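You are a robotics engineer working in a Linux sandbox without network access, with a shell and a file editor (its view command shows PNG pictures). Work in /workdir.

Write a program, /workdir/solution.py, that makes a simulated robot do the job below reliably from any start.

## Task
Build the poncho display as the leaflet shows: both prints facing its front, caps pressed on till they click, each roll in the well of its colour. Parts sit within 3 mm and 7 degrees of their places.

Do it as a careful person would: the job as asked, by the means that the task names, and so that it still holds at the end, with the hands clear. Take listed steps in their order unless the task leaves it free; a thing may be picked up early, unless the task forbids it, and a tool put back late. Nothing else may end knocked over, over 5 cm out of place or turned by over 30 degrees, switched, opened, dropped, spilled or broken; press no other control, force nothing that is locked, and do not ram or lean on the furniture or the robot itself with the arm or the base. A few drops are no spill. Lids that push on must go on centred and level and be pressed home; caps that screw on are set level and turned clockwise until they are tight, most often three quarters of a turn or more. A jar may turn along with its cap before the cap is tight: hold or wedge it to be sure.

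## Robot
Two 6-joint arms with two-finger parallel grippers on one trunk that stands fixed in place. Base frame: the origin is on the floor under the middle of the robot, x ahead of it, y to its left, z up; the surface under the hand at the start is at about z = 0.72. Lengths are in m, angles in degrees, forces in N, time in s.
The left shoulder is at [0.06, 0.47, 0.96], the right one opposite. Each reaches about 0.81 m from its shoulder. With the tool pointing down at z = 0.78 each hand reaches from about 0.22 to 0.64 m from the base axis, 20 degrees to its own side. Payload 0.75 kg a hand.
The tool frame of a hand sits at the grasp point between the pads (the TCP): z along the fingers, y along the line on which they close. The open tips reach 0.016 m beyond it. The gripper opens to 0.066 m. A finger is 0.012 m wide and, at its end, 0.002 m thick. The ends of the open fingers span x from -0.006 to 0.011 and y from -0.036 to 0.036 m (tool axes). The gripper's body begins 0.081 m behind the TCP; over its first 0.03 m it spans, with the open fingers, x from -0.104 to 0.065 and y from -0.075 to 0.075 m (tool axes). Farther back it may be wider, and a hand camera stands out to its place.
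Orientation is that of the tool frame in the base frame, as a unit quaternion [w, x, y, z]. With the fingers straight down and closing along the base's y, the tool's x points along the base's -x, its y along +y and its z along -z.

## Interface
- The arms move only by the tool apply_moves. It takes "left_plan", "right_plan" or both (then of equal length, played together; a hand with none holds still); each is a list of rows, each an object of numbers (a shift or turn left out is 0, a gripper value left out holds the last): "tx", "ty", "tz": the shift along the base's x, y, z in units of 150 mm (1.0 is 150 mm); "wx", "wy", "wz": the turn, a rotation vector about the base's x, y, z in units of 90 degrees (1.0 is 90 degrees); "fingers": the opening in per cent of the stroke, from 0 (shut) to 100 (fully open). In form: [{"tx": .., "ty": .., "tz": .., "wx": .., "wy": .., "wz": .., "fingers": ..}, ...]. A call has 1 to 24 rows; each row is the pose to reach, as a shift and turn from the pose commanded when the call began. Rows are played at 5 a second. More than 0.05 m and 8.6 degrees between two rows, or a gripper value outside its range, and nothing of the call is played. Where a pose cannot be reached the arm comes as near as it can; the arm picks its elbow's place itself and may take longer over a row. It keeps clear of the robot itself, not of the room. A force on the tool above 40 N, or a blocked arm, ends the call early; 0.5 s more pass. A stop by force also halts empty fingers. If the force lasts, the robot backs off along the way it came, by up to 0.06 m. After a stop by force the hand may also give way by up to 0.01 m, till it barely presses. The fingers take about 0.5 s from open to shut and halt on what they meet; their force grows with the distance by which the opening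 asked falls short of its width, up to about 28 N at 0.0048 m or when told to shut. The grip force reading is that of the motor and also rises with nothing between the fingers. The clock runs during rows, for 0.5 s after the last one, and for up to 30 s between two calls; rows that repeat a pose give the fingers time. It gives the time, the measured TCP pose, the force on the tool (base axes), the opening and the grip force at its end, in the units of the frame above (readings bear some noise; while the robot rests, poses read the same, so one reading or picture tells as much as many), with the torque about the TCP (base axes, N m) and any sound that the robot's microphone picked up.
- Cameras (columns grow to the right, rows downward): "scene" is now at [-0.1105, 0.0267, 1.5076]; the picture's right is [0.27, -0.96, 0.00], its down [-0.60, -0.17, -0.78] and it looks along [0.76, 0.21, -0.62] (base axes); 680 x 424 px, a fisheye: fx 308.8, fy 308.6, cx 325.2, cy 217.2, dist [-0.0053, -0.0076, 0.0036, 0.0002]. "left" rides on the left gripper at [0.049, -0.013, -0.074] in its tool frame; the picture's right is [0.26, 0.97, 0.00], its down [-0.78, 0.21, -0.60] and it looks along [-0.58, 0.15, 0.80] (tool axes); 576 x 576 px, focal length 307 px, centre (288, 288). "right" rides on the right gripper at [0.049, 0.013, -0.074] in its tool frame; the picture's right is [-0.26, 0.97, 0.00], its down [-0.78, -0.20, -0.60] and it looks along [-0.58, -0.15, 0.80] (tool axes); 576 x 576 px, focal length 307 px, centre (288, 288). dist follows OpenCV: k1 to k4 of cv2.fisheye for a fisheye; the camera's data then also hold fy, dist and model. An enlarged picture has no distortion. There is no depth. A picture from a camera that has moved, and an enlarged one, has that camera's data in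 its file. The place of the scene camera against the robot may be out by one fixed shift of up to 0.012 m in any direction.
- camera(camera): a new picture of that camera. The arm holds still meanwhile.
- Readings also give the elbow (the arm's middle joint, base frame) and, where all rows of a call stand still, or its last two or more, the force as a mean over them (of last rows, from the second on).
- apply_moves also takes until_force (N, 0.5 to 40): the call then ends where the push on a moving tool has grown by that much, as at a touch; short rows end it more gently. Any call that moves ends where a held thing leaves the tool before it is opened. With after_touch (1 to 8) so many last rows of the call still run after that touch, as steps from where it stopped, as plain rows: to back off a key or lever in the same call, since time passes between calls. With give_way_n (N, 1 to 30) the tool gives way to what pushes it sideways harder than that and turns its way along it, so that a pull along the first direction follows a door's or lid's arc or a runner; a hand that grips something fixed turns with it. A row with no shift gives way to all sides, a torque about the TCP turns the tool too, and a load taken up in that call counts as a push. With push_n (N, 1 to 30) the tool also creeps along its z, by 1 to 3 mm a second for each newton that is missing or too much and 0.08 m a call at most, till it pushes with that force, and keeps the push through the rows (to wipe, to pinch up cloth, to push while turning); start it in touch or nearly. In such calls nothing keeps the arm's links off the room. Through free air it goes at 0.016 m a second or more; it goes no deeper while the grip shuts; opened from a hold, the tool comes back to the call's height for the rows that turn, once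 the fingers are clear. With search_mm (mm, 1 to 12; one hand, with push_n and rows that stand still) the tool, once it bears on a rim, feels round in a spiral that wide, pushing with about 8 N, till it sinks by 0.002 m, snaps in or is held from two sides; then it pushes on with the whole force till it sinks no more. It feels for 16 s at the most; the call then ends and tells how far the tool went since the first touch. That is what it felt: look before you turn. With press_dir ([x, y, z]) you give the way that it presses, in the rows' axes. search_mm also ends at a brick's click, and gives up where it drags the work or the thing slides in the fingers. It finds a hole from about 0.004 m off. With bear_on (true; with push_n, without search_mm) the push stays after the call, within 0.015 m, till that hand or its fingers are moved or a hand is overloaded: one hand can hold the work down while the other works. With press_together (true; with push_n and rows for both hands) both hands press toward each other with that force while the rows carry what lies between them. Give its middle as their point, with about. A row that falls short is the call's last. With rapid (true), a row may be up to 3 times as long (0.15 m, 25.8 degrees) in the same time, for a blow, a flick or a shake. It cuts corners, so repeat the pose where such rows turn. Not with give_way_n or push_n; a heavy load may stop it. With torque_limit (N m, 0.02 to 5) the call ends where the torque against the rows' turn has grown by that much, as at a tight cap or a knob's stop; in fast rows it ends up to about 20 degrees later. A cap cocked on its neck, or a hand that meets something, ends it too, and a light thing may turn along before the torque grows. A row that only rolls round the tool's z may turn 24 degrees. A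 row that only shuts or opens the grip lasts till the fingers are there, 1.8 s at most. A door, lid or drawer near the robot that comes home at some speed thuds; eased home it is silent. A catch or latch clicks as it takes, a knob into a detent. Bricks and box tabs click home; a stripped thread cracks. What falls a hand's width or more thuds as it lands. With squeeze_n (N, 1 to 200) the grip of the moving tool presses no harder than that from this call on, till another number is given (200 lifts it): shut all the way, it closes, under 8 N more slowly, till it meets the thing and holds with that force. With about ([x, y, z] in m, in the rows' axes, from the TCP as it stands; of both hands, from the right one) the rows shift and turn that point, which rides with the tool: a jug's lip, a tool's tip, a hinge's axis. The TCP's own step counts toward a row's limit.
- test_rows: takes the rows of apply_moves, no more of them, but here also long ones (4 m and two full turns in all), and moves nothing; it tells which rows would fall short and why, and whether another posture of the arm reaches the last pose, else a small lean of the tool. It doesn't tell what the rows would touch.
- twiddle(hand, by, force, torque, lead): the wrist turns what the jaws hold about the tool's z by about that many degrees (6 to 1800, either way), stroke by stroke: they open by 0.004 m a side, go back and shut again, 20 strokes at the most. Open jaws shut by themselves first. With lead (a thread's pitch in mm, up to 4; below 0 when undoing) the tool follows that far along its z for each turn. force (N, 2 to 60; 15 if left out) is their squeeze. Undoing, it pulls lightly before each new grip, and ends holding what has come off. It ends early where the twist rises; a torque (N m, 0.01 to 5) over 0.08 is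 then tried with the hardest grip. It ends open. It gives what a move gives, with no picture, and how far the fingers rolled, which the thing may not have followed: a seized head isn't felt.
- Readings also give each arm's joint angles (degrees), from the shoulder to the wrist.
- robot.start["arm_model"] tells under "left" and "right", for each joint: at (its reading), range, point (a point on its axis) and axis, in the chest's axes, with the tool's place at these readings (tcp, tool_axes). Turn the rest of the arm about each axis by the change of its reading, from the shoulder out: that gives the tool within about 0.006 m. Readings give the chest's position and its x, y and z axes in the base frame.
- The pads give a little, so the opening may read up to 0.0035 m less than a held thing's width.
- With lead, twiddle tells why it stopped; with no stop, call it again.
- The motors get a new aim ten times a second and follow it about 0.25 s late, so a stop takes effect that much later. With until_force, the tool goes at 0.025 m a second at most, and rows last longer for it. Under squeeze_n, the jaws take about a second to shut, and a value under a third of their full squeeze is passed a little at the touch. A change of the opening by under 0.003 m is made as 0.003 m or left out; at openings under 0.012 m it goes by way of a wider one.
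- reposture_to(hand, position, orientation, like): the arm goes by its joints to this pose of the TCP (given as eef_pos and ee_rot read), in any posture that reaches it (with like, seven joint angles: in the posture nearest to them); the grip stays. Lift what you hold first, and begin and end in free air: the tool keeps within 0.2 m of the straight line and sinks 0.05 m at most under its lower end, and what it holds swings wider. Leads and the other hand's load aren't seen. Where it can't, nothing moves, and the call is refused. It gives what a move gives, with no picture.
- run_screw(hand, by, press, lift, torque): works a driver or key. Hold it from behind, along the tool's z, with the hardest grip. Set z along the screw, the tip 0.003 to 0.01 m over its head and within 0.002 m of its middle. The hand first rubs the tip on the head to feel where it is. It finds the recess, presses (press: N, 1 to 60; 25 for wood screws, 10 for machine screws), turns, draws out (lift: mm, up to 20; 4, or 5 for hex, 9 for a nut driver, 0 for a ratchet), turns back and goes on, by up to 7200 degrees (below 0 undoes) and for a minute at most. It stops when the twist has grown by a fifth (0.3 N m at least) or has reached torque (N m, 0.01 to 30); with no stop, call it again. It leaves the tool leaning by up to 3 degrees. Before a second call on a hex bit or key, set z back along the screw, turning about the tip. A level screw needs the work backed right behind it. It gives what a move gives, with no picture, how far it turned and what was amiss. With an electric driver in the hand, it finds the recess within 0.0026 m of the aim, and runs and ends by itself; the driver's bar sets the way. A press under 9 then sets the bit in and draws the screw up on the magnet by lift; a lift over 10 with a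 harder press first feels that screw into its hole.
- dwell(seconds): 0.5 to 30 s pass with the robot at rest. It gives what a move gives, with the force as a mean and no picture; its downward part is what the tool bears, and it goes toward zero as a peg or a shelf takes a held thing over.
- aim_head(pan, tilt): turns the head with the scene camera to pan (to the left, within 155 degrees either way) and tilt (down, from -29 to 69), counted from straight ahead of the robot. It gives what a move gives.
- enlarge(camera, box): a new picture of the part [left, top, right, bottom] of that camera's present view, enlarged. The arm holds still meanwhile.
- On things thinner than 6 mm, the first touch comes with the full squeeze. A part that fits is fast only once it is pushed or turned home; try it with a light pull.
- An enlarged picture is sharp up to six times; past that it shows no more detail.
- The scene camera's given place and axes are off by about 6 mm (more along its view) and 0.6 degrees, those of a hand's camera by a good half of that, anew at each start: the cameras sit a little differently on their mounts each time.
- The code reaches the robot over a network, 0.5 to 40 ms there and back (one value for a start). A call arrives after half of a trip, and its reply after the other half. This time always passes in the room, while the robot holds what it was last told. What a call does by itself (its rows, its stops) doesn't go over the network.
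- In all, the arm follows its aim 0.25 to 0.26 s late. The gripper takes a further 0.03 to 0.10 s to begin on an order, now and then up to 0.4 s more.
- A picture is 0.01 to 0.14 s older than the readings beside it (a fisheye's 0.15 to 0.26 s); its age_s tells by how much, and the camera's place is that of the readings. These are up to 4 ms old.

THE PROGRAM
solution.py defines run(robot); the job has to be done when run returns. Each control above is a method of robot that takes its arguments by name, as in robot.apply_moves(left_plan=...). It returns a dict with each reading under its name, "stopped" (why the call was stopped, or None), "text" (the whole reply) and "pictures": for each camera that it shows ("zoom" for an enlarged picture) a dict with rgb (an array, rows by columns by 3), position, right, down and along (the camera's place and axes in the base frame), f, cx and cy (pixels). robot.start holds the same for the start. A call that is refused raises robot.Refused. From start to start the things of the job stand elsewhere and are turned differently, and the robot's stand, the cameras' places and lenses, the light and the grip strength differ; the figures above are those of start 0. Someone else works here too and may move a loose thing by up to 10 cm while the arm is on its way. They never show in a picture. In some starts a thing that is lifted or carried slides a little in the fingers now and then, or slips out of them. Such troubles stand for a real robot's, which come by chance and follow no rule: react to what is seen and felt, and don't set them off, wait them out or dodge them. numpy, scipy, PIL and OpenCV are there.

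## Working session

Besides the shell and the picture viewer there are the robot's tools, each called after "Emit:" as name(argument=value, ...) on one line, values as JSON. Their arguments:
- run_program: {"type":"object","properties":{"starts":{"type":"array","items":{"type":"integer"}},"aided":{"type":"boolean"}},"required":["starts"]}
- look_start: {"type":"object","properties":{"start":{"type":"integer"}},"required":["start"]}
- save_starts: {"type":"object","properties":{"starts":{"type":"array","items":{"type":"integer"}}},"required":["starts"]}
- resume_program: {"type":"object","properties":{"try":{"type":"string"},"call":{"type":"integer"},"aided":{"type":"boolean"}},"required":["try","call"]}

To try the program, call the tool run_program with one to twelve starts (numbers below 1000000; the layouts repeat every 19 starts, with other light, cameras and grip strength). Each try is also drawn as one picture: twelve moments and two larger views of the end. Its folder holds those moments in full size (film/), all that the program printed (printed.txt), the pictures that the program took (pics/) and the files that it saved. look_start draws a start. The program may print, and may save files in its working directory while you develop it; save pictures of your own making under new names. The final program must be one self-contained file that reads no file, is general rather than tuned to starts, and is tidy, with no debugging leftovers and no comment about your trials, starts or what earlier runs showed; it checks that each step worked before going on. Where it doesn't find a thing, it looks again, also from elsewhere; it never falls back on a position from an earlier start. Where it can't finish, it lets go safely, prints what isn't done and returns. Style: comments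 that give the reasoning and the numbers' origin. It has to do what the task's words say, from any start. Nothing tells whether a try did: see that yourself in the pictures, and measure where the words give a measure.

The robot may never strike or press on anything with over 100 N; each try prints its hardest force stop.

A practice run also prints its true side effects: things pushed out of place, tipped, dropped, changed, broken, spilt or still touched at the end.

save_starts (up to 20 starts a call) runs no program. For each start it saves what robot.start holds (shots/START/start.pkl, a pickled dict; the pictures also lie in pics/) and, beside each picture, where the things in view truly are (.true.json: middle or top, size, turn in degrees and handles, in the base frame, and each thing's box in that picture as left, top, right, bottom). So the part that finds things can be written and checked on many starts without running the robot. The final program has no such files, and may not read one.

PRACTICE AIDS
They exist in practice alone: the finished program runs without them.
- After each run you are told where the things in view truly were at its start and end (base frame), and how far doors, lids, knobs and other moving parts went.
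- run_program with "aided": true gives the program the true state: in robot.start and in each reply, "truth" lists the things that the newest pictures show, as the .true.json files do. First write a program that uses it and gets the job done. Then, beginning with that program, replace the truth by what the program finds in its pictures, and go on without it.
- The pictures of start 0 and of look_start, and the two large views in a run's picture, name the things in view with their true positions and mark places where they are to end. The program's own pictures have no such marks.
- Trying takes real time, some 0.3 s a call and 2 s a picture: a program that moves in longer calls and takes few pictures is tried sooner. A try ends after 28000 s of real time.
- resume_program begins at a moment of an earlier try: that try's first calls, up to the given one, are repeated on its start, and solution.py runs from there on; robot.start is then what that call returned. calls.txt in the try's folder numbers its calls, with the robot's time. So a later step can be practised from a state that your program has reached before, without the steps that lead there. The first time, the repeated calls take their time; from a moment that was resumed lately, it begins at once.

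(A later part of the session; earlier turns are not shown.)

```bash
cd /workdir && cat src/h_handling.py
```

```text
# -------------------------------------------------------------------------------- handling

# In the tool's frame: the jaws centre and align a part, but not along their pads, where it may
# also creep or slide later on.
GRIPPED = spread((2.5, 0.8, 2.5), (1.2, 3, 1.2))
CREPT = 0.1 * GRIPPED
SLID = spread((7, 0.4, 7), (0.5, 8, 0.5))
# In the base's axes: since it was last seen a part may have been nudged over the board, or have
# wobbled in its hole. A floor fixes the height of a part that has just been let go, and a hole
# all but that, as the part may have stopped short of its seat.
NUDGED = spread((2, 2, 0), (0, 0, 1.5))
WOBBLED = spread(0.2, 0.5)
SET_DOWN = spread((1.5, 1.5, 0.4), (0.7, 0.7, 2.5))
IN_HOLE = spread((0.7, 0.7, 3), 1.2)
NEARBY = lattice(both(0.02), both(0.02), both(0.012))


def holds(arm, part):
    """Whether shut jaws still hold a part; a round one is narrower once it has slid toward the tips."""
    return arm.width > min(0.5 * part.shape.width, part.shape.width - 0.004)


def seen_from(local, doubt):
    """A covariance given in the tool's frame, in that of a held part."""
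    into = adjoint(inverse(local))
    return into @ doubt @ into.T


class Handler:
    """Finds the parts, learns the arms' errors, and takes, carries and leaves parts."""

    def __init__(self, robot):
        self.scene = Scene(robot)
        self.planner = Planner(self.scene)

    def held_by(self, arm):
        return next((part for part in self.scene.parts if part.parent is arm.tool), None)

    def holder(self, part):
        return next((arm for arm in self.scene.arms if part.parent is arm.tool), None)

    def travel(self, arm, joints, opening=None, alone=True):
        """Takes an arm through free air, as a rule with the other one out of the way."""
        for other in self.scene.arms:
            if other is not arm and alone:
                self.park(other)
        if opening is not None:
            # The jaws change as the arm sets off, so it first has to leave a place that is too tight for that.
            here, obstacles = arm.joints.true()[None], self.planner.obstacles(arm)
            new, old = (arm_gaps(arm.hand, here, width, obstacles)[0] for width in (opening, arm.width))
            if new < min(old, 0.012) - 0.002:
                self.park(arm)
        path = self.planner.route(arm, joints, arm.width if opening is None else opening, self.held_by(arm))
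        arm.follow(path, opening=opening)

    def park(self, arm):
        if np.abs(arm.joints.true() - PARKED).max() > 8 * DEG:
            self.travel(arm, PARKED, alone=False)

    # Keeping track of the parts

    def survey(self):
        """Finds the board, and the parts in their stands."""
        scene = self.scene
        for arm in scene.arms:
            arm.reset(PARKED)
        for leeway, pan in enumerate((0, 10, -10)):
            scene.aim_head(pan)
            if scene.find(scene.board, scene.overview(TABLE, leeway=leeway), ways_to_stand(BOARD), STANDING,
                          lambda points: np.hypot(points[:, 0] - 0.45, points[:, 1]) < 0.25):
                break
        else:
            raise Trouble('the board is not in view')
        # The fewer parts are left, the less a colour has to tell them apart.
        for leeway in (0, 0.7, 2):
            missing = [part for part in scene.parts if not part.known]
            wide = missing and scene.overview(scene.board.corners(), leeway=leeway)
            for part in missing:
                scene.find(part, wide, ways_to_stand(part.shape), STANDING, scene.over(scene.board, 0.01))
        board = inverse(scene.deck())
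        scene.stands = [solid.at(board @ part.world()) for part in scene.parts if part.known
                        for solid in part.shape.stand]

    def views_of(self, arm, places):
        """Close views of some places, from a hand and from the head."""
        points = (places[:, None] + NEARBY).reshape(-1, 3)
        return [self.scene.view(points, arm), self.scene.view(points)]

    def sight(self, part, views=None, doubt=NUDGED):
        """Measures a part that stands free; gives the evidence that it is still there."""
        views = views or [self.scene.view((part.corners()[:, None] + NEARBY).reshape(-1, 3))]
        return self.scene.confirm(views, part, [(AS_IT_IS, in_axes_of(part.world(), k * doubt)) for k in (1, 16)])

    def check(self, part, views=None, doubt=NUDGED):
        if self.sight(part, views, doubt) < 0:
            part.lose()
            raise Trouble(f'the {part.name} is not where it should be')

    def audit(self):
        """Looks over all loose things, which someone may have moved, and searches for lost ones."""
        scene = self.scene
        things, wide = [scene.board] + scene.parts, scene.view(TABLE)
        for part in things:
            if part.known and part.parent is None:
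                found = scene.fit(wide, part)
                # So wide a view shows fewer of a part's edges.
                if tells(found, part) and found.share < 0.8 * part.shape.sure and self.sight(part) < 0:
                    part.lose()
        for part in things:
            if not part.known:
                for arm in scene.arms:
                    self.park(arm)
                # It may only have been hidden, or have been pushed a little.
                part.put(part.world(), in_axes_of(part.world(), NUDGED + WOBBLED))
                if self.sight(part) < 12:
                    scene.find_anyhow(part, scene.overview(TABLE, leeway=0.7))

    def viewpoints(self, arm, aim):
        """Postures, well clear of everything, in which a hand's camera looks down at a point."""
        turns = np.array([attitude(-SIDE[arm.hand] * heading, lean, rolled) for heading in range(-40, 141, 20)
                          for lean in (-15, 5, 25, 45, 65) for rolled in (False, True)])
        eyes = turns @ arm.eye.local
        # The aim lies a little above the picture's middle, where the fingers don't hide it.
        sights = unit(eyes[:, :3, 2] - 0.25 * eyes[:, :3, 1])
        tools = np.vstack([shift(*(aim - away * sights - eyes[:, :3, 3]).T) @ turns for away in (0.24, 0.31)])
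        joints, span = joints_for(arm.hand, tools)
        joints = joints[(strain(joints, span) < 1.5) & (np.tile(sights[:, 2], 2) < -0.55) & (tools[:, 2, 3] > 0.9)]
        # Before it is calibrated, a tool may be 3 cm from where it is believed to be.
        obstacles = [(solid, bonus - 0.02) for solid, bonus in self.planner.obstacles()]
        return joints[arm_gaps(arm.hand, joints, STROKE, obstacles) > 0.009]

    def require(self, part):
        """Where the head has not found a part, the hands look behind whatever may hide it."""
        scene = self.scene
        for ahead, aside, arm in itertools.product((0.08, -0.12), (0.06, 0.28), scene.arms):
            if not part.known:
                aim = (scene.board.world()[0, 3] + ahead, aside * SIDE[arm.hand], BOARD_TOP + 0.03)
                joints = self.viewpoints(arm, aim)
                if len(joints):
                    self.travel(arm, joints[(tool_at(arm.hand, joints) @ arm.eye.local)[:, 2, 3].argmax()])
                    scene.find_anyhow(part, scene.overview(TABLE, arm, leeway=0.7), arm)
        if not part.known:
            raise Trouble(f'the {part.name} is nowhere to be seen')

    def calibrate(self, arm):
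        """Learns an arm's joint offsets from four views of the plinth, in postures far apart."""
        scene, plinth, seen = self.scene, self.scene.plinth, []
        self.require(plinth)
        joints = self.viewpoints(arm, plinth.world()[:3, 3] + (0, 0.05 * SIDE[arm.hand], 0))
        for _ in range(min(7, len(joints))):
            novelty = np.min([np.linalg.norm(np.minimum(np.abs(joints - other), 1.0), axis=1) for other in seen]
                             or [np.zeros(len(joints))], 0)
            best = np.argmax(novelty - 0.25 * np.abs(joints - arm.joints.true()).max(1))
            self.travel(arm, joints[best])
            # Had the plinth been moved meanwhile, that would pass for an error of the arm.
            view = scene.view(plinth.corners(), arm)
            self.check(plinth, doubt=0.01 * NUDGED)
            if scene.observe(view, plinth) > 0:
                seen.append(joints[best])
            if len(seen) == 4:
                return
            joints = np.delete(joints, best, 0)
        if len(seen) < 3:
            raise Trouble(f'the {arm.hand} camera does not find the plinth')

    def locate(self, targets, views):
        """Measures the plinth, or parts that sit in it; the head decides where close views fail."""
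        plinth = self.scene.plinth
        evidence = [self.sight(target, views, 0.05 * NUDGED if target is plinth else WOBBLED) for target in targets]
        if min(evidence, default=1) <= 0:
            self.check(plinth)

    # Holding a part

    def take(self, arm, part, grip):
        """Looks at a part from close by, grips it and lifts it; False if it lies otherwise than planned."""
        shape, planned = part.shape, part.world() @ grip
        self.travel(arm, arm.joints_for(planned @ shift(z=-BACK)), shape.opening)
        views = self.views_of(arm, part.corners())
        self.check(part, views, NUDGED + WOBBLED)
        self.scene.pick_twin(views, part)
        target, resting = part.world() @ grip, part.world()
        distance, angle = apart(planned, target)
        if distance > 0.008 or angle > 6 * DEG:
            return False
        arm.glide([target @ shift(z=-0.6 * BACK), target])
        self.shut_on(arm, part, resting)
        self.lift(part)
        return True

    def shut_on(self, arm, part, frame):
        """Grips a part, which from then on rides on the tool, centred between the jaws."""
        arm.grip(0)
        # The pads give by up to 3.5 mm.
        if not -0.0035 < arm.width - part.shape.width < 0.003:
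            part.lose()
            raise Trouble(f'the jaws shut to {arm.width / MM:.0f} mm on the {part.name}')
        local = inverse(arm.tool.world()) @ frame
        middle = inverse(local)[:3, 3] * ((1, 0, 1) if part.shape in PLATES else (0, 0, 1))
        local = shift(y=-carry(local, middle[None])[0, 1]) @ local
        part.put(arm.tool.world() @ local, seen_from(local, GRIPPED), arm.tool)

    def move_part(self, part, frames, speed=0.3, free=True):
        self.holder(part).glide(frames @ inverse(part.local), speed, free=free)

    def lift(self, part, least=0.03):
        frame = part.world()
        rise = self.planner.origin(part, least).clear - frame[2, 3]
        self.move_part(part, [shift(z=rise) @ frame], 0.25, free=False)

    def measure(self, part, targets=(), places=()):
        """Measures a held part anew, as it may have slid, and in the same views what it goes into."""
        arm, local = self.holder(part), part.local
        if not holds(arm, part):
            part.lose()
            raise Trouble(f'the {part.name} has left the fingers')
        views = self.views_of(arm, np.vstack([part.corners(), *places]))
        guesses = [(AS_IT_IS, seen_from(local, doubt)) for doubt in (CREPT, SLID)]
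        if self.scene.confirm(views, part, guesses, hasty=False) < 0:
            # It may have swung about the line between the pads.
            swung = turn_y(np.arange(-160, 181, 20)) @ local
            self.scene.confirm(views, part, [(inverse(local) @ each, seen_from(each, SLID)) for each in swung], False)
        self.locate(targets, views)

    def carry_to(self, part, berth):
        """Carries a part to above the seat of a berth that suits its grip best; gives that seat or None."""
        arm, grip = self.holder(part), inverse(part.local)
        costs = self.planner.costs(arm, part, berth, grip[None])[:, 0]
        if np.isinf(costs.min(initial=np.inf)):
            return None
        self.travel(arm, arm.joints_for(berth.lifted()[costs.argmin()] @ grip))
        return berth.seats[costs.argmin()]

    def lower(self, part, seat):
        """Stands a held part down on the board or in a well."""
        plinth = self.scene.plinth
        self.measure(part, [plinth] if self.scene.over(plinth, 0)(seat[None, :3, 3]) else [], [seat[:3, 3]])
        self.move_part(part, [shift(z=0.008) @ seat, shift(z=-0.002) @ seat], 0.2, free=False)

    def let_go(self, part, seat, parent=None):
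        """Opens the jaws, draws the hand back along the fingers and looks whether the part stays."""
        arm = self.holder(part)
        part.put(seat, in_axes_of(seat, IN_HOLE if parent else SET_DOWN), parent)
        arm.grip(part.shape.opening - part.shape.cramped * bool(parent))
        arm.glide([arm.tool.world() @ shift(z=-BACK)], free=False)
        views = self.views_of(arm, part.corners())
        self.locate([parent] if parent else [], views)
        self.check(part, views, WOBBLED + 0.1 * NUDGED)
        self.scene.pick_twin(views, part)

    def put_down(self, part):
        """Frees a hand. The part is stood upright, or else laid down, from as low as the hand can get."""
        turns = attitude(0, np.arange(-90, 91, 3)) @ pose(part.local[:3, :3], np.zeros(3))
        flat = turns[np.abs(turns[:, 2, 2]).argmin()]
        berths = self.planner.rests(part) + self.planner.spots(part, ALL_ROUND @ flat)
        for height, berth in itertools.product((0, 0.008, 0.02), berths):
            seat = self.carry_to(part, Berth(shift(z=height) @ berth.seats, berth.clear + height, kind='rest'))
            if seat is not None:
                self.lower(part, seat)
                return self.let_go(part, shift(z=-height) @ seat)
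        raise Trouble(f'there is no room to put down the {part.name}')

    def slide_grip(self, part, grip):
        """Moves the jaws along a plate that stands on its edge; ajar, they keep it from falling."""
        arm, frame = self.holder(part), part.world()
        arm.grip(part.shape.width + 0.005)
        arm.glide([frame @ grip], 0.35, free=False)
        self.shut_on(arm, part, frame)
        self.lift(part)

    def bring(self, part, goal):
        """Brings a part to above a goal by as many grips as that takes, and gives the seat to use."""
        self.require(part)
        for _ in range(8):
            leg = self.planner.leg(part, goal, self.holder(part))
            if np.isinf(leg.cost):
                raise Trouble(f'no hand can bring the {part.name} to its place')
            if not self.holder(part):
                if not self.take(leg.arm, part, leg.grip):
                    continue
                self.measure(part)
            seat = self.carry_to(part, leg.berth)
            if seat is None:
                continue
            if leg.berth is goal:
                return seat
            self.lower(part, seat)
            if leg.berth.kind == 'shift':
                self.slide_grip(part, leg.next_grip)
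                self.measure(part)
            else:
                self.let_go(part, seat)
        raise Trouble(f'no grip on the {part.name} serves')

    def back_out(self):
        """After a trouble: lifts what is still held, and draws empty hands out of tight places."""
        for arm in self.scene.arms:
            if part := self.held_by(arm):
                with suppress(Trouble, self.scene.robot.Refused):
                    arm.grip(0)
                if not holds(arm, part):
                    part.lose()
            with suppress(Trouble, self.scene.robot.Refused):
                if self.held_by(arm):
                    self.lift(part, least=0)
                elif np.abs(arm.joints.true() - PARKED).max() > 8 * DEG:
                    arm.grip(arm.width + 0.012)
                    arm.glide([arm.tool.world() @ shift(z=-0.7 * BACK)], 0.3, free=False)

    # Moving the plinth

    def slide_plinth(self, goal):
        """Draws the plinth over the board with fingertips in its wells; it is too heavy to lift."""
        plinth, (goal, hooks), tools = self.scene.plinth, self.planner.hooks(goal), {}
        for arm, (well, hook) in hooks.items():
            self.travel(arm, arm.joints_for(shift(*(plinth.world() @ well)[:3, 3]) @ hook @ shift(z=-BACK)), 0,
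                        alone=not tools)
            around = carry(plinth.world() @ well, lattice(both(0.06), both(0.06), [0]))
            self.locate([plinth], self.views_of(arm, around))
            tools[arm] = shift(*(plinth.world() @ well)[:3, 3]) @ hook
            arm.glide([tools[arm]], 0.3)
        # The fingers have play in the wells, so a first pull ends up to a centimetre short.
        for _ in range(2):
            way = max(apart(plinth.world() @ well, goal @ well)[0] for well, _ in hooks.values())
            if way > 0.008:
                tools = self.pull(tools, {arm: well for arm, (well, _) in hooks.items()}, goal, way)
        for arm in hooks:
            out = arm.tool.world() @ shift(z=-0.035)
            arm.glide([out, shift(z=0.03) @ out], 0.3, free=False)
        self.check(plinth)

    def pull(self, tools, wells, goal, way):
        """The hands advance by turns, a centimetre at a time, and pull harder while they lag."""
        plinth, forces = self.scene.plinth, dict.fromkeys(wells, np.zeros(3))
        start, share, lags = plinth.world(), 0.0, dict.fromkeys(wells, 0.0)
        for _ in range(int(way / 0.01) + 8):
            share = min(1.0, share + 0.01 / way * (max(lags.values()) < 0.012))
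            frame = between(start, goal, share)
            plinth.put(frame, in_axes_of(frame, spread((9, 9, 0.3), (0.2, 0.2, 3.5))))
            aims = {arm: shift(*((frame - start) @ well)[:3, 3]) @ tools[arm] for arm, well in wells.items()}
            for arm in wells:
                lags[arm], forces[arm] = arm.haul(aims[arm], forces[arm])
            if share == 1 and max(lags.values()) < 0.003:
                break
        for arm in wells:
            arm.run([arm.joints.true()] * 2)
        self.check(plinth)
        return {arm: shift(*(arm.tool.world() - aims[arm])[:2, 3]) @ aims[arm] for arm in wells}
```

```bash
cd /workdir && cat src/i_fitting.py src/j_job.py
```

```text
# ------------------------------------------------------------------- fitting parts together

@dataclass
class Tuck:
    """A way into a close fit: tipped, a part's low corner finds the hole and then its walls.

    The walls hold the part while it is set upright, so the arm needs to be true only to 2 mm.
    All but the last two figures are pairs, for the part's x and y."""
    corner: np.ndarray              # of the foot
    tilt: np.ndarray                # degrees by which the top leans that way
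    inset: np.ndarray               # how far short of the wall the corner comes down
    beyond: np.ndarray              # how far past the wall the soft arm is then sent
    sink: float                     # how far below the rim it is sent meanwhile
    hover: float                    # how far above the rim it starts

    def pose(self, height, across=(-1, -1), tipped=(1, 1)):
        """The part against the rim: across runs from the inset (-1) to beyond the wall (1)."""
        side = np.multiply(across, np.where(np.greater(across, 0), self.beyond, self.inset))
        x, y = np.radians(self.tilt * tipped)
        return pose(spin([-y, x, 0]), np.r_[self.corner + side, height]) @ shift(*-self.corner)

    def poses(self):
        """One for each row: down, then to the wall and upright, first in x and then in y."""
        state, rows = np.array([self.hover, -1, -1, 1, 1]), []

        def go(count, **changes):
            end = np.array([changes.get(name, value) for name, value in zip(('z', 'x', 'y', 'tip_x', 'tip_y'), state)])
            rows.extend(np.linspace(state, end, count + 1)[1:])
            state[:] = end

        go(round((self.hover + self.sink) / 0.002), z=-self.sink)
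        for axis, tilt in zip('xy', self.tilt):
            if tilt:
                go(5, **{axis: 1})
                go(int(abs(tilt) / 1.6) + 3, **{'tip_' + axis: 0})
        go(4, z=-self.sink - 0.003, x=0.3, y=0.3)
        return np.array([self.pose(row[0], row[1:3], row[3:]) for row in rows])


def mirrored(corner, tilt, inset, beyond, sink, hover=7):
    """The tuck toward each corner; lengths are given in millimetres."""
    signs = itertools.product(*[(1, -1) if each else (1,) for each in tilt])
    return [Tuck(np.multiply(corner, sign) * MM, np.multiply(tilt, sign), np.multiply(inset, sign) * MM,
                 np.multiply(beyond, sign) * MM, sink * MM, hover * MM) for sign in signs]


TUCKS = {
    POST: mirrored((11, 11), (10, 10), (3, 3), (3.5, 3.5), 4.5),
    # The sign starts clear of the pegs, and 5 degrees keep its other corner so; the posts give way to it.
    SIGN: mirrored((136, 0), (5, 0), (3, 0), (2, 0), 8, hover=15),
    STRIP: mirrored((100, 2.5), (1, 15), (2, 1.8), (3, 4.5), 3),
    ROLL: mirrored((19, 0), (8, 0), (3, 0), (3.5, 0), 5) + mirrored((0, 19), (0, 8), (0, 3), (0, 3.5), 5),
}
# Where the hand cannot get lower, these may be let go so far above their seats and slide down.
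# The second figure is the height that costs as much as a slight strain.
RELEASES = {ROLL: (np.array([0, 0.012]), 0.008), SIGN: (np.linspace(0, 0.06, 5), 0.025)}


def berth_in_hole(part, rim, depth, turns):
    """The berth in a hole, from the part's pose with its foot at the rim."""
    heights, scale = RELEASES.get(part.shape, (np.zeros(1), 1))
    seats = (shift(z=heights - depth)[:, None] @ rim @ turns).reshape(-1, 4, 4)
    return Berth(seats, rim[2, 3] + TUCKS[part.shape][0].hover + 0.007, np.repeat((heights / scale) ** 2, len(turns)))


def presses():
    """Tool poses in a cap's frame in which the ends of both fingers bear on its cone."""
    (wide, low), (narrow, high) = CAP_OUTLINE[1:3]
    flank, leans = (wide - narrow) / (high - low), np.array([0, 10, 20, 30] * 2)
    # A pad cuts the cone in a hyperbola; the finger's end touches that where their slopes agree.
    slope = flank * np.tan(leans * DEG)
    x = -ASTRIDE / 2 * slope / np.sqrt(1 - slope ** 2)
    z = low + (wide - np.hypot(x, ASTRIDE / 2)) / flank
    return shift(x, 0, z) @ attitude(0, leans, np.arange(8) > 3) @ shift(-0.0025, 0, -TIP), (leans / 15) ** 2


ASTRIDE = 0.018     # the jaws' opening for pressing on a cap's cone
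UNCLICKED = 0.0015  # a cap that has found the peg rests this far above its seat
DOWN = np.array([0, 0, -1.0])


class Fitter(Handler):
    """Puts held parts into their holes and onto their pegs."""

    def tucks_for(self, part, rim):
        """The tucks that the hand and the part have room for, the easiest first."""
        arm, tucks, grip = self.holder(part), TUCKS[part.shape], inverse(part.local)
        frames = np.array([rim @ tuck.pose(0, (0, 0)) for tuck in tucks])
        joints, span = joints_for(arm.hand, frames @ grip)
        obstacles = self.planner.obstacles(but=part)
        costs = strain(joints, span) + beyond(-arm_gaps(arm.hand, joints, arm.width, obstacles), -0.012, 0.003)
        if part.shape is SIGN:
            # A touch at the end that is nearer to the grip would add to the twist of its weight.
            costs += [1.5 * (tuck.corner[0] * grip[0, 3] > 0) for tuck in tucks]
        else:
            others = [(solid, 0) for other in self.scene.parts[1:] if other.known and other is not part
                      for solid in other.solids()]
            costs += beyond(-gaps(frames, part.shape.solids, others), -0.008, 0.002)
        return [tucks[k] for k in np.argsort(costs) if costs[k] < costs.min() + 3] or tucks

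    @staticmethod
    def foot_in(frame, part):
        corners = part.shape.solids[0].corners
        return carry(inverse(frame) @ part.world(), corners[corners[:, 2] < MM])

    def height_over(self, part, frame):
        """Of the highest point of a part's foot over the origin of a frame."""
        return self.foot_in(frame, part)[:, 2].max()

    def hover(self, part, rim, tuck, targets):
        """Holds a part where a tuck starts, and does so again if it is not where it was believed."""
        for _ in range(3):
            self.move_part(part, [rim() @ tuck.pose(tuck.hover + above) for above in (0.005, 0)], free=False)
            believed = self.foot_in(rim(), part)
            self.measure(part, targets)
            if np.abs(self.foot_in(rim(), part) - believed).max() < 0.003:
                return
            self.move_part(part, [shift(z=0.008) @ part.world()], free=False)

    def tuck_in(self, part, rim, depth, targets):
        """Puts a held part into its hole; rim() gives its upright pose with the foot at the rim."""
        arm, tucks = self.holder(part), self.tucks_for(part, rim())
        for attempt in range(4):
            tuck = tucks[attempt // 2 % len(tucks)]
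            self.hover(part, rim, tuck, targets)
            arm.run(arm.path_through(rim() @ tuck.poses() @ inverse(part.local)))
            if part.shape in PLATES:
                # With one end on the rim, a plate turns in the fingers and the arm cannot tell.
                self.measure(part, targets)
            if part.shape is STRIP and -0.002 <= self.height_over(part, rim()) < 0.005:
                # It has missed the slot's end: slid to and fro, it drops in.
                self.rock(part, rim() @ shift(z=-0.003), (0.006, 0.0025), 1.5)
                self.measure(part, targets)
            if self.height_over(part, rim()) < -0.002 and self.push_home(part, rim, depth, targets):
                return
            lift = tuck.hover + 0.005 - self.foot_in(rim(), part)[:, 2].min()
            self.move_part(part, [shift(z=lift) @ part.world()], free=False)
        raise Trouble(f'the {part.name} does not go in')

    def push_home(self, part, rim, depth, targets):
        """Tells whether a part that seems to have entered its hole goes far enough down to be let go."""
        # How far the hand can follow it depends on the grip as it is by now.
        berth = berth_in_hole(part, rim(), depth, AS_IT_IS[None])
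        costs = self.planner.costs(self.holder(part), part, berth, inverse(part.local)[None])[:, 0]
        depth = rim()[2, 3] - berth.seats[costs.argmin() if np.isfinite(costs.min()) else -1][2, 3]
        # A short push first: a long one on a part that stands on the rim would twist it out of the grip.
        if not self.push_down(part, rim() @ shift(z=-min(depth, 0.008))):
            return False
        for _ in range(2):
            self.push_down(part, rim() @ shift(z=-depth))
            self.measure(part, targets)
            if not 0.003 < self.height_over(part, rim()) + depth < depth - 0.004:
                break
        return self.height_over(part, rim()) + depth < max(0.004, 0.25 * depth)

    def push_down(self, part, seat):
        """Slides a part down its hole to a seat, rocking it if it sticks."""
        self.move_part(part, [shift(z=-0.002) @ seat], 0.2, free=False)
        for force in (3, 6):
            if self.height_over(part, seat) >= 0.0025:
                self.rock(part, shift(z=-0.002) @ seat, (0.003, 0.003), force)
        return self.height_over(part, seat) < 0.003

    def rock(self, part, frame, reach, force):
        """Leads a part twice round a pose, out to a reach in its x and y and back, pressing it down."""
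        arm, angles = self.holder(part), np.linspace(0, 4 * np.pi, 20)
        swell = np.sin(angles / 4)
        frames = frame @ shift(reach[0] * swell * np.cos(angles), reach[1] * swell * np.sin(angles))
        arm.run(arm.path_through(frames @ inverse(part.local)), forces=np.outer(np.minimum(2 * swell, 1), force * DOWN))

    def set_on_peg(self, cap, post, spot):
        """Pecks for the peg: a cap that misses it stops some 6 mm higher than one that finds it.

        Sliding it about would not help, as the post's top would go along within its play."""
        aside = np.array([(0, 0), (0, 0), (0, 0), (1, 0), (-1, 0), (0, 1), (0, -1), (0, 0)]) * 1.5 * MM
        for attempt, (x, y) in enumerate(aside):
            def over(height):
                return post.world() @ spot @ shift(x, y, height)

            self.move_part(cap, [over(PEG_HIGH + 0.012)], free=False)
            if attempt % 2 == 0:
                self.move_part(cap, [over(PEG_HIGH + 0.005)], 0.1, free=False)
                self.measure(cap, [post], [over(0)[:3, 3]])
            self.move_part(cap, [over(PEG_HIGH + 0.0015)], 0.1, free=False)
            self.move_part(cap, [over(0.001)], 0.05, free=False)
            if self.height_over(cap, over(0)) < 0.0055:
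                # The cap may have slid in the fingers instead.
                self.measure(cap, [post], [over(0)[:3, 3]])
            if self.height_over(cap, over(0)) < 0.0055 or self.has_clicked():
                return self.let_go(cap, post.world() @ spot @ shift(z=UNCLICKED), post)
        raise Trouble('the cap does not find the peg')

    def has_clicked(self):
        return any(word in arm.heard for arm in self.scene.arms for word in ('snap', 'click'))

    def forget_sounds(self):
        for arm in self.scene.arms:
            arm.heard = ''

    def press_on(self, cap):
        """Presses a cap home. That takes some 12 N, about what would slide it through a grip."""
        (tools, liking), choices = presses(), []
        berth = Berth(cap.world() @ ALL_ROUND, cap.world()[2, 3] + 0.025, kind='rest')
        for arm in self.scene.arms:
            poses = berth.seats[:, None] @ tools
            way = np.abs(arm.joints_for(poses) - arm.joints.true()).max(-1)
            costs = self.planner.costs(arm, cap, berth, tools) + liking + way
            choices.append((costs.min(), arm, poses.reshape(-1, 4, 4)[costs.argmin()]))
        cost, arm, tool = min(choices, key=lambda choice: choice[0])
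        if np.isinf(cost):
            raise Trouble('no hand can press on the cap')
        self.travel(arm, arm.joints_for(tool @ shift(z=-BACK)), CAP.opening)
        views = self.views_of(arm, cap.corners())
        self.locate([cap.parent] if cap.parent else [], views)
        self.check(cap, views, WOBBLED)
        tool = shift(*(cap.world() - berth.seats[0])[:3, 3]) @ tool
        arm.glide([shift(z=0.015) @ tool], opening=ASTRIDE)
        arm.glide([tool], 0.15, free=False)
        goal, force = arm.joints_for(tool), 0
        # It clicks a millimetre short of its seat. Fingers that sink by 8 mm have slid off the cone.
        while force < (15 if self.has_clicked() else 22) and arm.tool.world()[2, 3] > tool[2, 3] - 0.008:
            arm.run([goal] * 3, forces=np.outer(force + np.arange(1, 4), DOWN))
            force += 3
        # The jaws open as the push ends, or the robot would take the cap for a thing that it has lost.
        with suppress(Trouble):
            arm.run([goal] * 3, ASTRIDE + 0.004, np.outer((0.5 * force, 0.15 * force, 0), DOWN))
        arm.glide([shift(z=0.035) @ tool], 0.3, CAP.opening, free=False)


# --------------------------------------------------------------------------------- the job

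# Seats in the plinth's frame; the grooves face each other. PEG is a cap's seat in a post's frame.
POST_SEATS = [shift(*socket) @ turn_z(180 * k) for k, socket in enumerate(SOCKETS)]
SIGN_SEAT = shift(y=SOCKETS[0][1], z=SOCKETS[0][2] + GROOVE_FLOOR)
STRIP_SEAT, ROLL_SEATS = shift(*SLOT), [shift(*well) for well in WELLS]
PEG = shift(PEG_X, 0, POST_HIGH)


class Job(Fitter):
    """The leaflet's steps. Each starts from how things are, so that it can simply be tried again."""

    def __init__(self, robot):
        super().__init__(robot)
        self.seats = {}             # of the parts that are in place, in the plinth's frame
        self.slides, self.rolls = 0, []

    def nearest(self, parts, place):
        """Of two parts that are alike, the one to use for a place."""
        return min((part for part in parts if part not in self.seats), key=lambda part: (
            not self.holder(part), not part.known, np.linalg.norm(part.world()[:3, 3] - place)))

    def sits(self, part, seat, above=0.003):
        """The task's 3 mm and 7 degrees. Sideways a hole leaves less, but a picture may be 2 mm off."""
        error = inverse(self.scene.plinth.world() @ seat) @ part.world()
        middle = np.array([[0, 0, part.shape.high / 2]])
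        x, y, z = (carry(error, middle) - middle)[0]
        angle = tilt_of(error) if part.shape.outline else apart(AS_IT_IS, error)[1] / DEG
        return part.known and not self.holder(part) and -0.01 < z < above and np.hypot(x, y) < 0.005 and angle < 7

    def accept(self, part, seat):
        plinth = self.scene.plinth
        if not self.sits(part, seat):
            raise Trouble(f'the {part.name} does not sit right')
        # Nothing sinks below its seat; a picture that says so is wrong.
        sunk = max(((plinth.world() @ seat) - part.world())[2, 3], 0)
        if part.parent is None or sunk > MM:
            part.put(shift(z=sunk) @ part.world(), WOBBLED, plinth)
        self.seats[part] = seat

    def posts_in_order(self):
        return sorted(self.scene.posts, key=lambda post: self.seats[post][0, 3])

    def read_wells(self):
        self.require(self.scene.plinth)
        for arm in self.scene.arms:
            self.park(arm)
        self.rolls = self.scene.well_colours()

    def burden(self, place):
        """How hard the work is with the plinth in some place.

        The strip counts on its own: it has to be taken from beside the sign, and its slot may be far off."""
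        scene, cost = self.scene, remoteness(place) + (wrapped(yaw_of(place) - 90, 180) / 10) ** 2
        if scene.strip in self.seats or not scene.strip.known:
            return cost
        with scene.belief.supposing():
            scene.plinth.local = place
            for part, seat in zip([scene.sign, *scene.posts, *scene.caps], [SIGN_SEAT, *POST_SEATS, *POST_SEATS @ PEG]):
                part.put(place @ seat, WOBBLED)
            leg = self.planner.leg(scene.strip, self.berth_in_plinth(scene.strip, STRIP_SEAT))
        # Up to 9 is what two easy grips cost.
        return cost + 0.3 * np.clip(leg.cost - 9, 0, 80)

    def place_plinth(self):
        """Brings the plinth within easy reach. Each further slide has to bring more than the one before."""
        while self.slides < 5:
            least, goal = self.burden(self.scene.plinth.world()) - 0.4 * (1 + self.slides), None
            for place in self.planner.plinth_places():
                if remoteness(place) > least:
                    break
                if (burden := self.burden(place)) < least:
                    least, goal = burden, place
            if goal is None:
                break
            self.slides += 1
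            self.slide_plinth(goal)

    def berth_in_plinth(self, part, seat):
        rim = self.scene.plinth.world() @ shift(z=-seat[2, 3]) @ seat
        return berth_in_hole(part, rim, -seat[2, 3], ALL_ROUND if part.shape.outline else AS_IT_IS[None])

    def fit_into_plinth(self, part, seat):
        plinth = self.scene.plinth
        if not self.sits(part, seat):
            chosen = self.bring(part, self.berth_in_plinth(part, seat))
            rim = shift(*seat[:2, 3]) @ turn_z(yaw_of(inverse(plinth.world()) @ chosen) if part.shape.outline
                                               else yaw_of(seat))
            self.tuck_in(part, lambda: plinth.world() @ rim, -seat[2, 3], [plinth])
            self.let_go(part, plinth.world() @ shift(z=seat[2, 3]) @ rim, plinth)
        self.accept(part, seat)

    def fit_post(self, socket):
        seat = POST_SEATS[socket]
        self.fit_into_plinth(self.nearest(self.scene.posts, (self.scene.plinth.world() @ seat)[:3, 3]), seat)

    def fit_sign(self):
        sign, plinth, posts, depth = self.scene.sign, self.scene.plinth, self.posts_in_order(), POST_HIGH - GROOVE_FLOOR

        def rim():
            tops = np.array([carry(post.world(), np.array([[0, 0, POST_HIGH]]))[0] for post in posts])
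            return shift(*tops.mean(0)) @ turn_z(np.degrees(np.arctan2(*(tops[1] - tops[0])[1::-1])))

        if not self.sits(sign, SIGN_SEAT):
            self.bring(sign, berth_in_hole(sign, rim(), depth, AS_IT_IS[None]))
            self.tuck_in(sign, rim, depth, posts)
            self.let_go(sign, plinth.world() @ SIGN_SEAT, plinth)
        self.accept(sign, SIGN_SEAT)

    def fit_cap(self, socket):
        plinth, post = self.scene.plinth, self.posts_in_order()[socket]
        top = post.world() @ PEG
        cap = self.nearest(self.scene.caps, top[:3, 3])

        def on_peg():
            return self.sits(cap, inverse(plinth.world()) @ post.world() @ PEG, above=0.006)

        if not on_peg():
            seat = self.bring(cap, Berth(top @ ALL_ROUND, top[2, 3] + PEG_HIGH + 0.014))
            self.forget_sounds()
            self.set_on_peg(cap, post, PEG @ inverse(top) @ seat)
        if not on_peg():
            raise Trouble('the cap does not sit on the peg')
        self.press_on(cap)
        if not self.has_clicked():
            cap.lose()
            raise Trouble('the cap does not click')
        self.forget_sounds()
        cap.put(post.world() @ PEG, WOBBLED, post)
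        self.seats[cap] = self.seats[post] @ PEG

    def fit_strip(self):
        self.fit_into_plinth(self.scene.strip, STRIP_SEAT)

    def fit_roll(self, well):
        self.fit_into_plinth(self.rolls[well], ROLL_SEATS[well])

    def order_of_wells(self):
        """Each hand fills its wells toward its own side, so that no roll stands in its way."""
        def rank(well):
            roll, seat = self.rolls[well], ROLL_SEATS[well]
            arm = self.planner.leg(roll, self.berth_in_plinth(roll, seat)).last_arm if roll.known else None
            side = SIDE[arm.hand] if arm else 1
            return side, side * (self.scene.plinth.world() @ seat)[1, 3]

        return sorted(range(len(WELLS)), key=rank)

    def stages(self):
        """Lists of tasks; those of one list may be done in any order, but all before the next list."""
        yield [(self.survey,)]
        yield [(self.read_wells,)]
        yield [(self.calibrate, arm) for arm in self.scene.arms]
        yield [(self.place_plinth,)]
        # Posts and caps lie to the right; their far places are filled first.
        order = 1 if self.scene.plinth.world()[1, 0] < 0 else -1
        yield [(self.fit_post, socket) for socket in range(2)[::order]]
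        yield [(self.fit_sign,)]
        yield [(self.fit_cap, socket) for socket in range(2)[::order]]
        yield [(self.fit_strip,)]
        yield [(self.place_plinth,)]
        yield [(self.fit_roll, well) for well in self.order_of_wells()]

    def free_hands(self, but=()):
        for part in map(self.held_by, self.scene.arms):
            if part and part.shape not in but:
                self.put_down(part)

    def attempt(self, task, *arguments):
        """Tries a task up to six times, each time after a look at how things are now."""
        for tries in range(6):
            try:
                if self.scene.stands:
                    self.audit()
                if tries in (2, 4):
                    # A new grip may do better; a plate, though, would fall over when let go.
                    self.free_hands(but=PLATES)
                task(*arguments)
                return True
            except (Trouble, ValueError, self.scene.robot.Refused) as trouble:
                print(f'{task.__name__}: {trouble}')
                self.back_out()
        return False

    def withdraw(self):
        self.free_hands()
        for arm in self.scene.arms:
            self.park(arm)

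    def inspect(self):
        """Looks at the finished display, as far as the head sees it."""
        view = self.scene.view(np.vstack([part.corners() for part in (self.scene.plinth, *self.seats)]))
        self.locate([self.scene.plinth], [view])
        for part, seat in list(self.seats.items()):
            if self.sight(part, [view], WOBBLED) < 0 and self.sight(part, doubt=WOBBLED) < 0 or not self.sits(part, seat):
                del self.seats[part]

    def work_through(self, stage):
        """A task that fails gets a second turn after the others, which may have made room for it."""
        for _ in range(2):
            pending = []
            for task in stage:
                if not self.attempt(*task):
                    pending.append(task)
                    if not self.scene.stands or not self.attempt(self.withdraw):
                        return False
            stage = pending
        return not stage

    def build(self):
        for stage in self.stages():
            if not self.work_through(stage):
                break
        if self.scene.stands and self.attempt(self.withdraw):
            self.attempt(self.inspect)
        undone = [part.name for part in self.scene.parts[1:] if part not in self.seats]
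        print('Not in place: ' + ', '.join(undone) if undone else 'The display is built.')


def run(robot):
    Job(robot).build()
```

```bash
cd /workdir && cat dev.py && cat /tmp/d1.py; ls runs/019_start71 | head -40; grep -n "STEP\|TROUBLE\|FIND\|LOSE" runs/019_start71/dev.txt | cut -c1-200 | head -70
```

```text
# ===================================================================== development hooks
import pickle as _pk, time as _time, io as _io, traceback as _tb, os as _os
np.set_printoptions(precision=2, suppress=True, linewidth=200)
class _Log:
    f = open('dev.txt', 'w'); bin = open('dev.pkl', 'wb'); calls = 0; t = 0; views = 0; truth = None; cpu0 = _time.process_time(); quiet = 0
def log(*a):
    print(f'[{_Log.calls:3d} {_Log.t:5.0f}s]', *a, file=_Log.f, flush=True)
def dump(*a): _pk.dump(a, _Log.bin); _Log.bin.flush()
class _Robot:
    def __init__(s, r): s._r = r; s.start = r.start; s.Refused = r.Refused
    def __getattr__(s, name):
        def call(**kw):
            try: rep = getattr(s._r, name)(**kw)
            except Exception as e: log('REFUSED', name, str(e)[:300]); raise
            finally: _Log.calls += 1
            t0 = _Log.t; _Log.t = rep.get('time_s', _Log.t)
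            if rep.get('truth'): _Log.truth = rep['truth']
            if name not in ('enlarge', 'camera'):
                if name == 'reposture_to' and _Log.calls > 3:
                    h = kw['hand']; log('   reposture', h, f'{_Log.t - t0:.1f}s moved', ((np.array(rep[h + '_eef_pos']) - _Log.last[h + '_eef_pos']) * 1e3).round(1))
                _Log.last = rep
                extra = [l for l in rep['text'].split('\n') if l and not l.startswith(('time_s', 'left_', 'right_', 'chest', 'head', 'left joints allow', 'right joints allow', 'stops so far'))]
                if extra or rep['stopped']: log('   text:', name, extra, rep['stopped'] if rep['stopped'] not in extra else '')
            return rep
        return call
def mmdeg(T): x = untwist(T); return np.r_[x[:3] * 1e3, np.degrees(x[3:])].round(1)
_view = Scene.view
def _view2(self, points, arm=None):
    v = _view(self, points, arm); _Log.views += 1; v.no = _Log.views; v.cam = arm.hand if arm else 'scene'
    dump('view', v.no, v.cam, _Log.calls, cv2.imencode('.jpg', v.rgb[..., ::-1], [1, 94])[1].tobytes(), v.focal, v.centre, v.eye.world(), _Log.truth); return v
Scene.view = _view2
_fit = Scene.fit
_SH = {BOARD: 'BOARD', PLINTH: 'PLINTH', SIGN: 'SIGN', STRIP: 'STRIP', POST: 'POST', CAP: 'CAP', ROLL: 'ROLL'}
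def _fit2(self, view, part, doubt=None):
    import sys
    t = _time.process_time(); m = _fit(self, view, part, doubt); dt = _time.process_time() - t
    if sys._getframe(1).f_code.co_name == 'audit' and (m.share > part.shape.sure or not tells(m, part)): return m
    exp = inverse(view.eye.world()) @ part.world(); cov = self.covers(view, part)
    E = visible_edges(view, part.shape, m.relative, cov)
    d = self.belief.doubt(part, view.eye) + spread(0.2, 0.1) if doubt is None else doubt
    dump('fit', view.no, part.name, _SH[part.shape], exp, d, m.relative, m.share, E.astype(np.float32), [(s.corners.astype(np.float32), s.planes.astype(np.float32), g) for s, g in cov])
    log(f'   fit v{view.no} {view.cam[0]} {part.name} n={m.count} share={m.share:.2f} d={mmdeg(inverse(exp) @ m.relative)} {dt:.1f}s')
    return m
Scene.fit = _fit2
_follow = Arm.follow
def _follow2(self, path, speed=1.0, opening=None, free=True):
    q0 = self.joints.reading.copy(); t0 = _Log.t
    try: _follow(self, path, speed, opening, free)
    finally:
        goal = np.array(path[-1]); T = tool_at(self.hand, goal); e = (self.joints.world()[:3, 3] - T[:3, 3]) * 1e3
        cmd = joints_for(self.hand, self.command)[0]
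        dump('move', self.hand, q0, np.array(path) - self.joints.offset, cmd, self.joints.reading.copy(), free, speed, self.width)
        log(f'   {self.hand[0]} move {_Log.t - t0:.1f}s to {T[:3, 3].round(3).tolist()} err {e.round(1)} dq {np.degrees(self.joints.true() - goal).round(2)} w={self.width * 1e3:.1f} F={_Log.last[self.hand + "_ft_force"]}')
Arm.follow = _follow2
_run = Arm.run
def _run2(self, rows, opening=None, forces=None):
    r = _run(self, rows, opening, forces)
    if forces is not None and abs(forces[-1][2]) + abs(forces[0][2]) > 0:
        log(f'   {self.hand[0]} push {np.round(forces[-1], 1)} err {((self.joints.world() - tool_at(self.hand, rows[-1]))[:3, 3] * 1e3).round(1)} w={self.width * 1e3:.1f} F={_Log.last[self.hand + "_ft_force"]}')
    return r
Arm.run = _run2
class _P(_pk.Pickler):
    def persistent_id(s, o):
        if isinstance(o, _Robot): return ('robot',)
        if isinstance(o, Shape): return ('g', _SH[o])
        if isinstance(o, type) and globals().get(o.__name__) is o and o.__module__ == Scene.__module__: return ('g', o.__name__)
    def reducer_override(s, o):
        if not isinstance(o, (type, Shape, _Robot)) and type(o).__module__ == Scene.__module__ and hasattr(o, '__dict__') and not callable(o): return (object.__new__, (type(o),), o.__dict__)
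        return NotImplemented
def checkpoint(job, tag):
    _P(open(f'ck_{_Log.calls}_{tag}.pkl', 'wb')).dump((job, _Log.calls, _Log.views)); log('CHECKPOINT', tag, 'cpu', round(_time.process_time() - _Log.cpu0))
def restore(robot, path):
    class U(_pk.Unpickler):
        def persistent_load(s, p): return robot if p[0] == 'robot' else globals()[p[1]]
    job, _Log.calls, _Log.views = U(open(path, 'rb')).load(); return job

def _trace(cls, name, fmt):
    f = getattr(cls, name)
    def g(self, *a, **k):
        t = _time.process_time(); r = f(self, *a, **k); log(name.upper(), fmt(self, r, *a), f'{_time.process_time() - t:.1f}s cpu'); return r
    g.__name__ = name; setattr(cls, name, g)
def _desc(g): return f"x{g[0,3]*1e3:.0f} z{g[2,3]*1e3:.0f} lean{np.degrees(np.arccos(np.clip(-g[2,2], -1, 1))):.0f} head{np.degrees(np.arctan2(g[1,2],g[0,2])):.0f}{' rolled' if g[2,0]>1e-6 else ''}"
def _at(p): return f'{p.name} at {p.world()[:3, 3].round(3).tolist()} yaw {yaw_of(p.world()):.0f} tilt {tilt_of(p.world()):.0f}'
_trace(Planner, 'leg', lambda s, r, part, *a: f'{part.name} cost {r.cost:.1f} ' + (f'{r.arm.hand} {r.berth.kind} [{_desc(r.grip)}]' + (f' -> [{_desc(r.next_grip)}]' if r.next_grip is not None else '') if r.arm else ''))
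_trace(Planner, "hook", lambda s, r, arm, well, *a: f"{arm.hand} well {well[0,3]*1e3:.0f} cost {r[0]:.1f} {_desc(r[1])}")
_trace(Job, "burden", lambda s, r, place: f"{place[:2, 3].round(3).tolist()} {yaw_of(place):.0f} {r:.1f}")
_trace(Fitter, 'height_over', lambda s, r, part, frame: f'{part.name} {r*1e3:.1f} rel {mmdeg(inverse(frame) @ part.world())}')
_trace(Arm, 'haul', lambda s, r, tool, force: f'{s.hand} lag {r[0]*1e3:.1f} err {((s.tool.world()[:3,3]-tool[:3,3])*1e3).round(1)} force {np.round(force, 1)} F {_Log.last[s.hand+"_ft_force"]}')
_trace(Arm, 'grip', lambda s, r, o: f'{s.hand} {o*1e3:.0f} -> {s.width*1e3:.1f}')
_trace(Scene, 'confirm', lambda s, r, views, part, *a: f'{part.name} {r:.0f}' + (f' grip [{_desc(inverse(part.local))}] {mmdeg(part.local)[:3]}' if part.parent in [x.tool for x in s.arms] else ''))
_trace(Scene, 'find', lambda s, r, part, *a: _at(part) if r else part.name + ' not found')
_trace(Scene, 'well_colours', lambda s, r: [x.colour for x in r])
_trace(Job, 'sits', lambda s, r, part, seat, *a: f'{part.name} {r} {mmdeg(inverse(s.scene.plinth.world() @ seat) @ part.world())}')
_trace(Part, 'lose', lambda s, r: _at(s))
_back = Handler.back_out
def _back2(self): log('TROUBLE', _tb.format_exc()[-700:]); _back(self)
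Handler.back_out = _back2
_attempt = Job.attempt
def _attempt2(self, task, *a):
    _Log.step += 1
    if _Log.step <= getattr(self, 'done', 0): return True
    if _Log.step > STOP: return True
    log('STEP', _Log.step, task.__name__, [getattr(x, 'hand', x) for x in a]); r = _attempt(self, task, *a)
    self.done = _Log.step; checkpoint(self, f'step{_Log.step}'); return r
Job.attempt = _attempt2; _Log.step = 0; STOP = 999; RESUME = None
def run(robot):
    robot = _Robot(robot)
    try: (restore(robot, RESUME) if RESUME else Job(robot)).build()
    except Exception:
        log(_tb.format_exc()); print(_tb.format_exc()[-600:])
import sys; sys.path.insert(0,'/workdir')
from dry import *
import dry
_route=Planner.route
def route(s,arm,goal,opening,part=None):
    try: return _route(s,arm,goal,opening,part)
    except Trouble:
        hand=arm.hand; ends=np.array([arm.joints.true(),goal]); load=[x.at(part.local) for x in part.shape.solids] if part else []
        obs=s.obstacles(arm,part)
        print('ends',np.degrees(ends).round(0),tool_at(hand,ends)[:,:3,3].round(3),opening,part and part.name)
        print('room',arm_gaps(hand,ends,opening,obs,load))
        for k,o in enumerate(obs):
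            g=arm_gaps(hand,ends,opening,[o],load)
            if g.min()<.029: print(k,o[0].corners.mean(0).round(3),np.ptp(o[0].corners,axis=0).round(3),g.round(4))
        import traceback; traceback.print_stack(limit=5)
        sys.exit()
Planner.route=route
j=make(int(sys.argv[1])); j.build()
calls.txt
ck_121_step5.pkl
ck_163_step6.pkl
ck_20_step1.pkl
ck_22_step2.pkl
ck_250_step7.pkl
ck_287_step8.pkl
ck_339_step9.pkl
ck_35_step3.pkl
ck_375_step10.pkl
ck_382_step11.pkl
ck_383_step12.pkl
ck_389_step13.pkl
ck_390_step14.pkl
ck_391_step15.pkl
ck_393_step16.pkl
ck_52_step4.pkl
dev.pkl
dev.txt
film
film.png
pics
printed.txt
solution.py
1:[  0     0s] STEP 1 survey []
7:[  6     4s] FIND board at [0.504, 0.05, 0.729] yaw 90 tilt 0 3.1s cpu
13:[  8     4s] FIND plinth at [0.569, 0.034, 0.769] yaw 70 tilt 0 4.7s cpu
17:[  9     4s] FIND sign at [0.511, -0.172, 0.729] yaw 180 tilt 0 5.4s cpu
21:[ 10     4s] FIND red roll at [0.408, 0.29, 0.729] yaw -0 tilt 0 0.8s cpu
25:[ 11     4s] FIND orange roll at [0.588, 0.288, 0.729] yaw -0 tilt 0 0.7s cpu
29:[ 12     4s] FIND yellow roll at [0.498, 0.289, 0.729] yaw -0 tilt 0 0.4s cpu
33:[ 13     4s] FIND green roll at [0.408, 0.379, 0.729] yaw -0 tilt 0 0.5s cpu
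37:[ 14     4s] FIND blue roll at [0.588, 0.379, 0.729] yaw 0 tilt 0 0.6s cpu
41:[ 15     4s] FIND purple roll at [0.499, 0.379, 0.729] yaw 0 tilt 0 0.5s cpu
45:[ 16     4s] FIND strip at [0.392, 0.049, 0.729] yaw -90 tilt 0 1.7s cpu
56:[ 17     4s] FIND post at [0.501, -0.253, 0.729] yaw 179 tilt 0 2.0s cpu
67:[ 18     4s] FIND post at [0.587, -0.253, 0.729] yaw 179 tilt 0 2.3s cpu
73:[ 19     4s] FIND cap at [0.393, -0.221, 0.729] yaw 0 tilt 0 0.5s cpu
78:[ 20     4s] FIND cap at [0.393, -0.288, 0.729] yaw -0 tilt 0 0.7s cpu
80:[ 20     4s] STEP 2 read_wells []
85:[ 22     4s] STEP 3 calibrate ['left']
105:[ 35    48s] STEP 4 calibrate ['right']
126:[ 52    80s] STEP 5 place_plinth []
291:[121   164s] STEP 6 fit_post [1]
413:[163   240s] STEP 7 fit_post [0]
562:[221   367s] TROUBLE Traceback (most recent call last):
666:[250   409s] STEP 8 fit_sign []
757:[287   473s] STEP 9 fit_cap [1]
848:[339   549s] STEP 10 fit_cap [0]
914:[375   603s] STEP 11 fit_strip []
918:[377   607s] TROUBLE into_plinth
934:[378   607s] TROUBLE into_plinth
950:[379   607s] TROUBLE into_plinth
966:[380   607s] TROUBLE into_plinth
982:[381   607s] TROUBLE into_plinth
998:[382   607s] TROUBLE into_plinth
1013:[382   607s] STEP 12 withdraw []
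1015:[383   607s] STEP 13 fit_strip []
1018:[384   607s] TROUBLE into_plinth
1034:[385   607s] TROUBLE into_plinth
1050:[386   607s] TROUBLE into_plinth
1066:[387   607s] TROUBLE into_plinth
1082:[388   607s] TROUBLE into_plinth
1098:[389   607s] TROUBLE into_plinth
1113:[389   607s] STEP 14 withdraw []
1115:[390   607s] STEP 15 withdraw []
1117:[391   607s] STEP 16 inspect []
```

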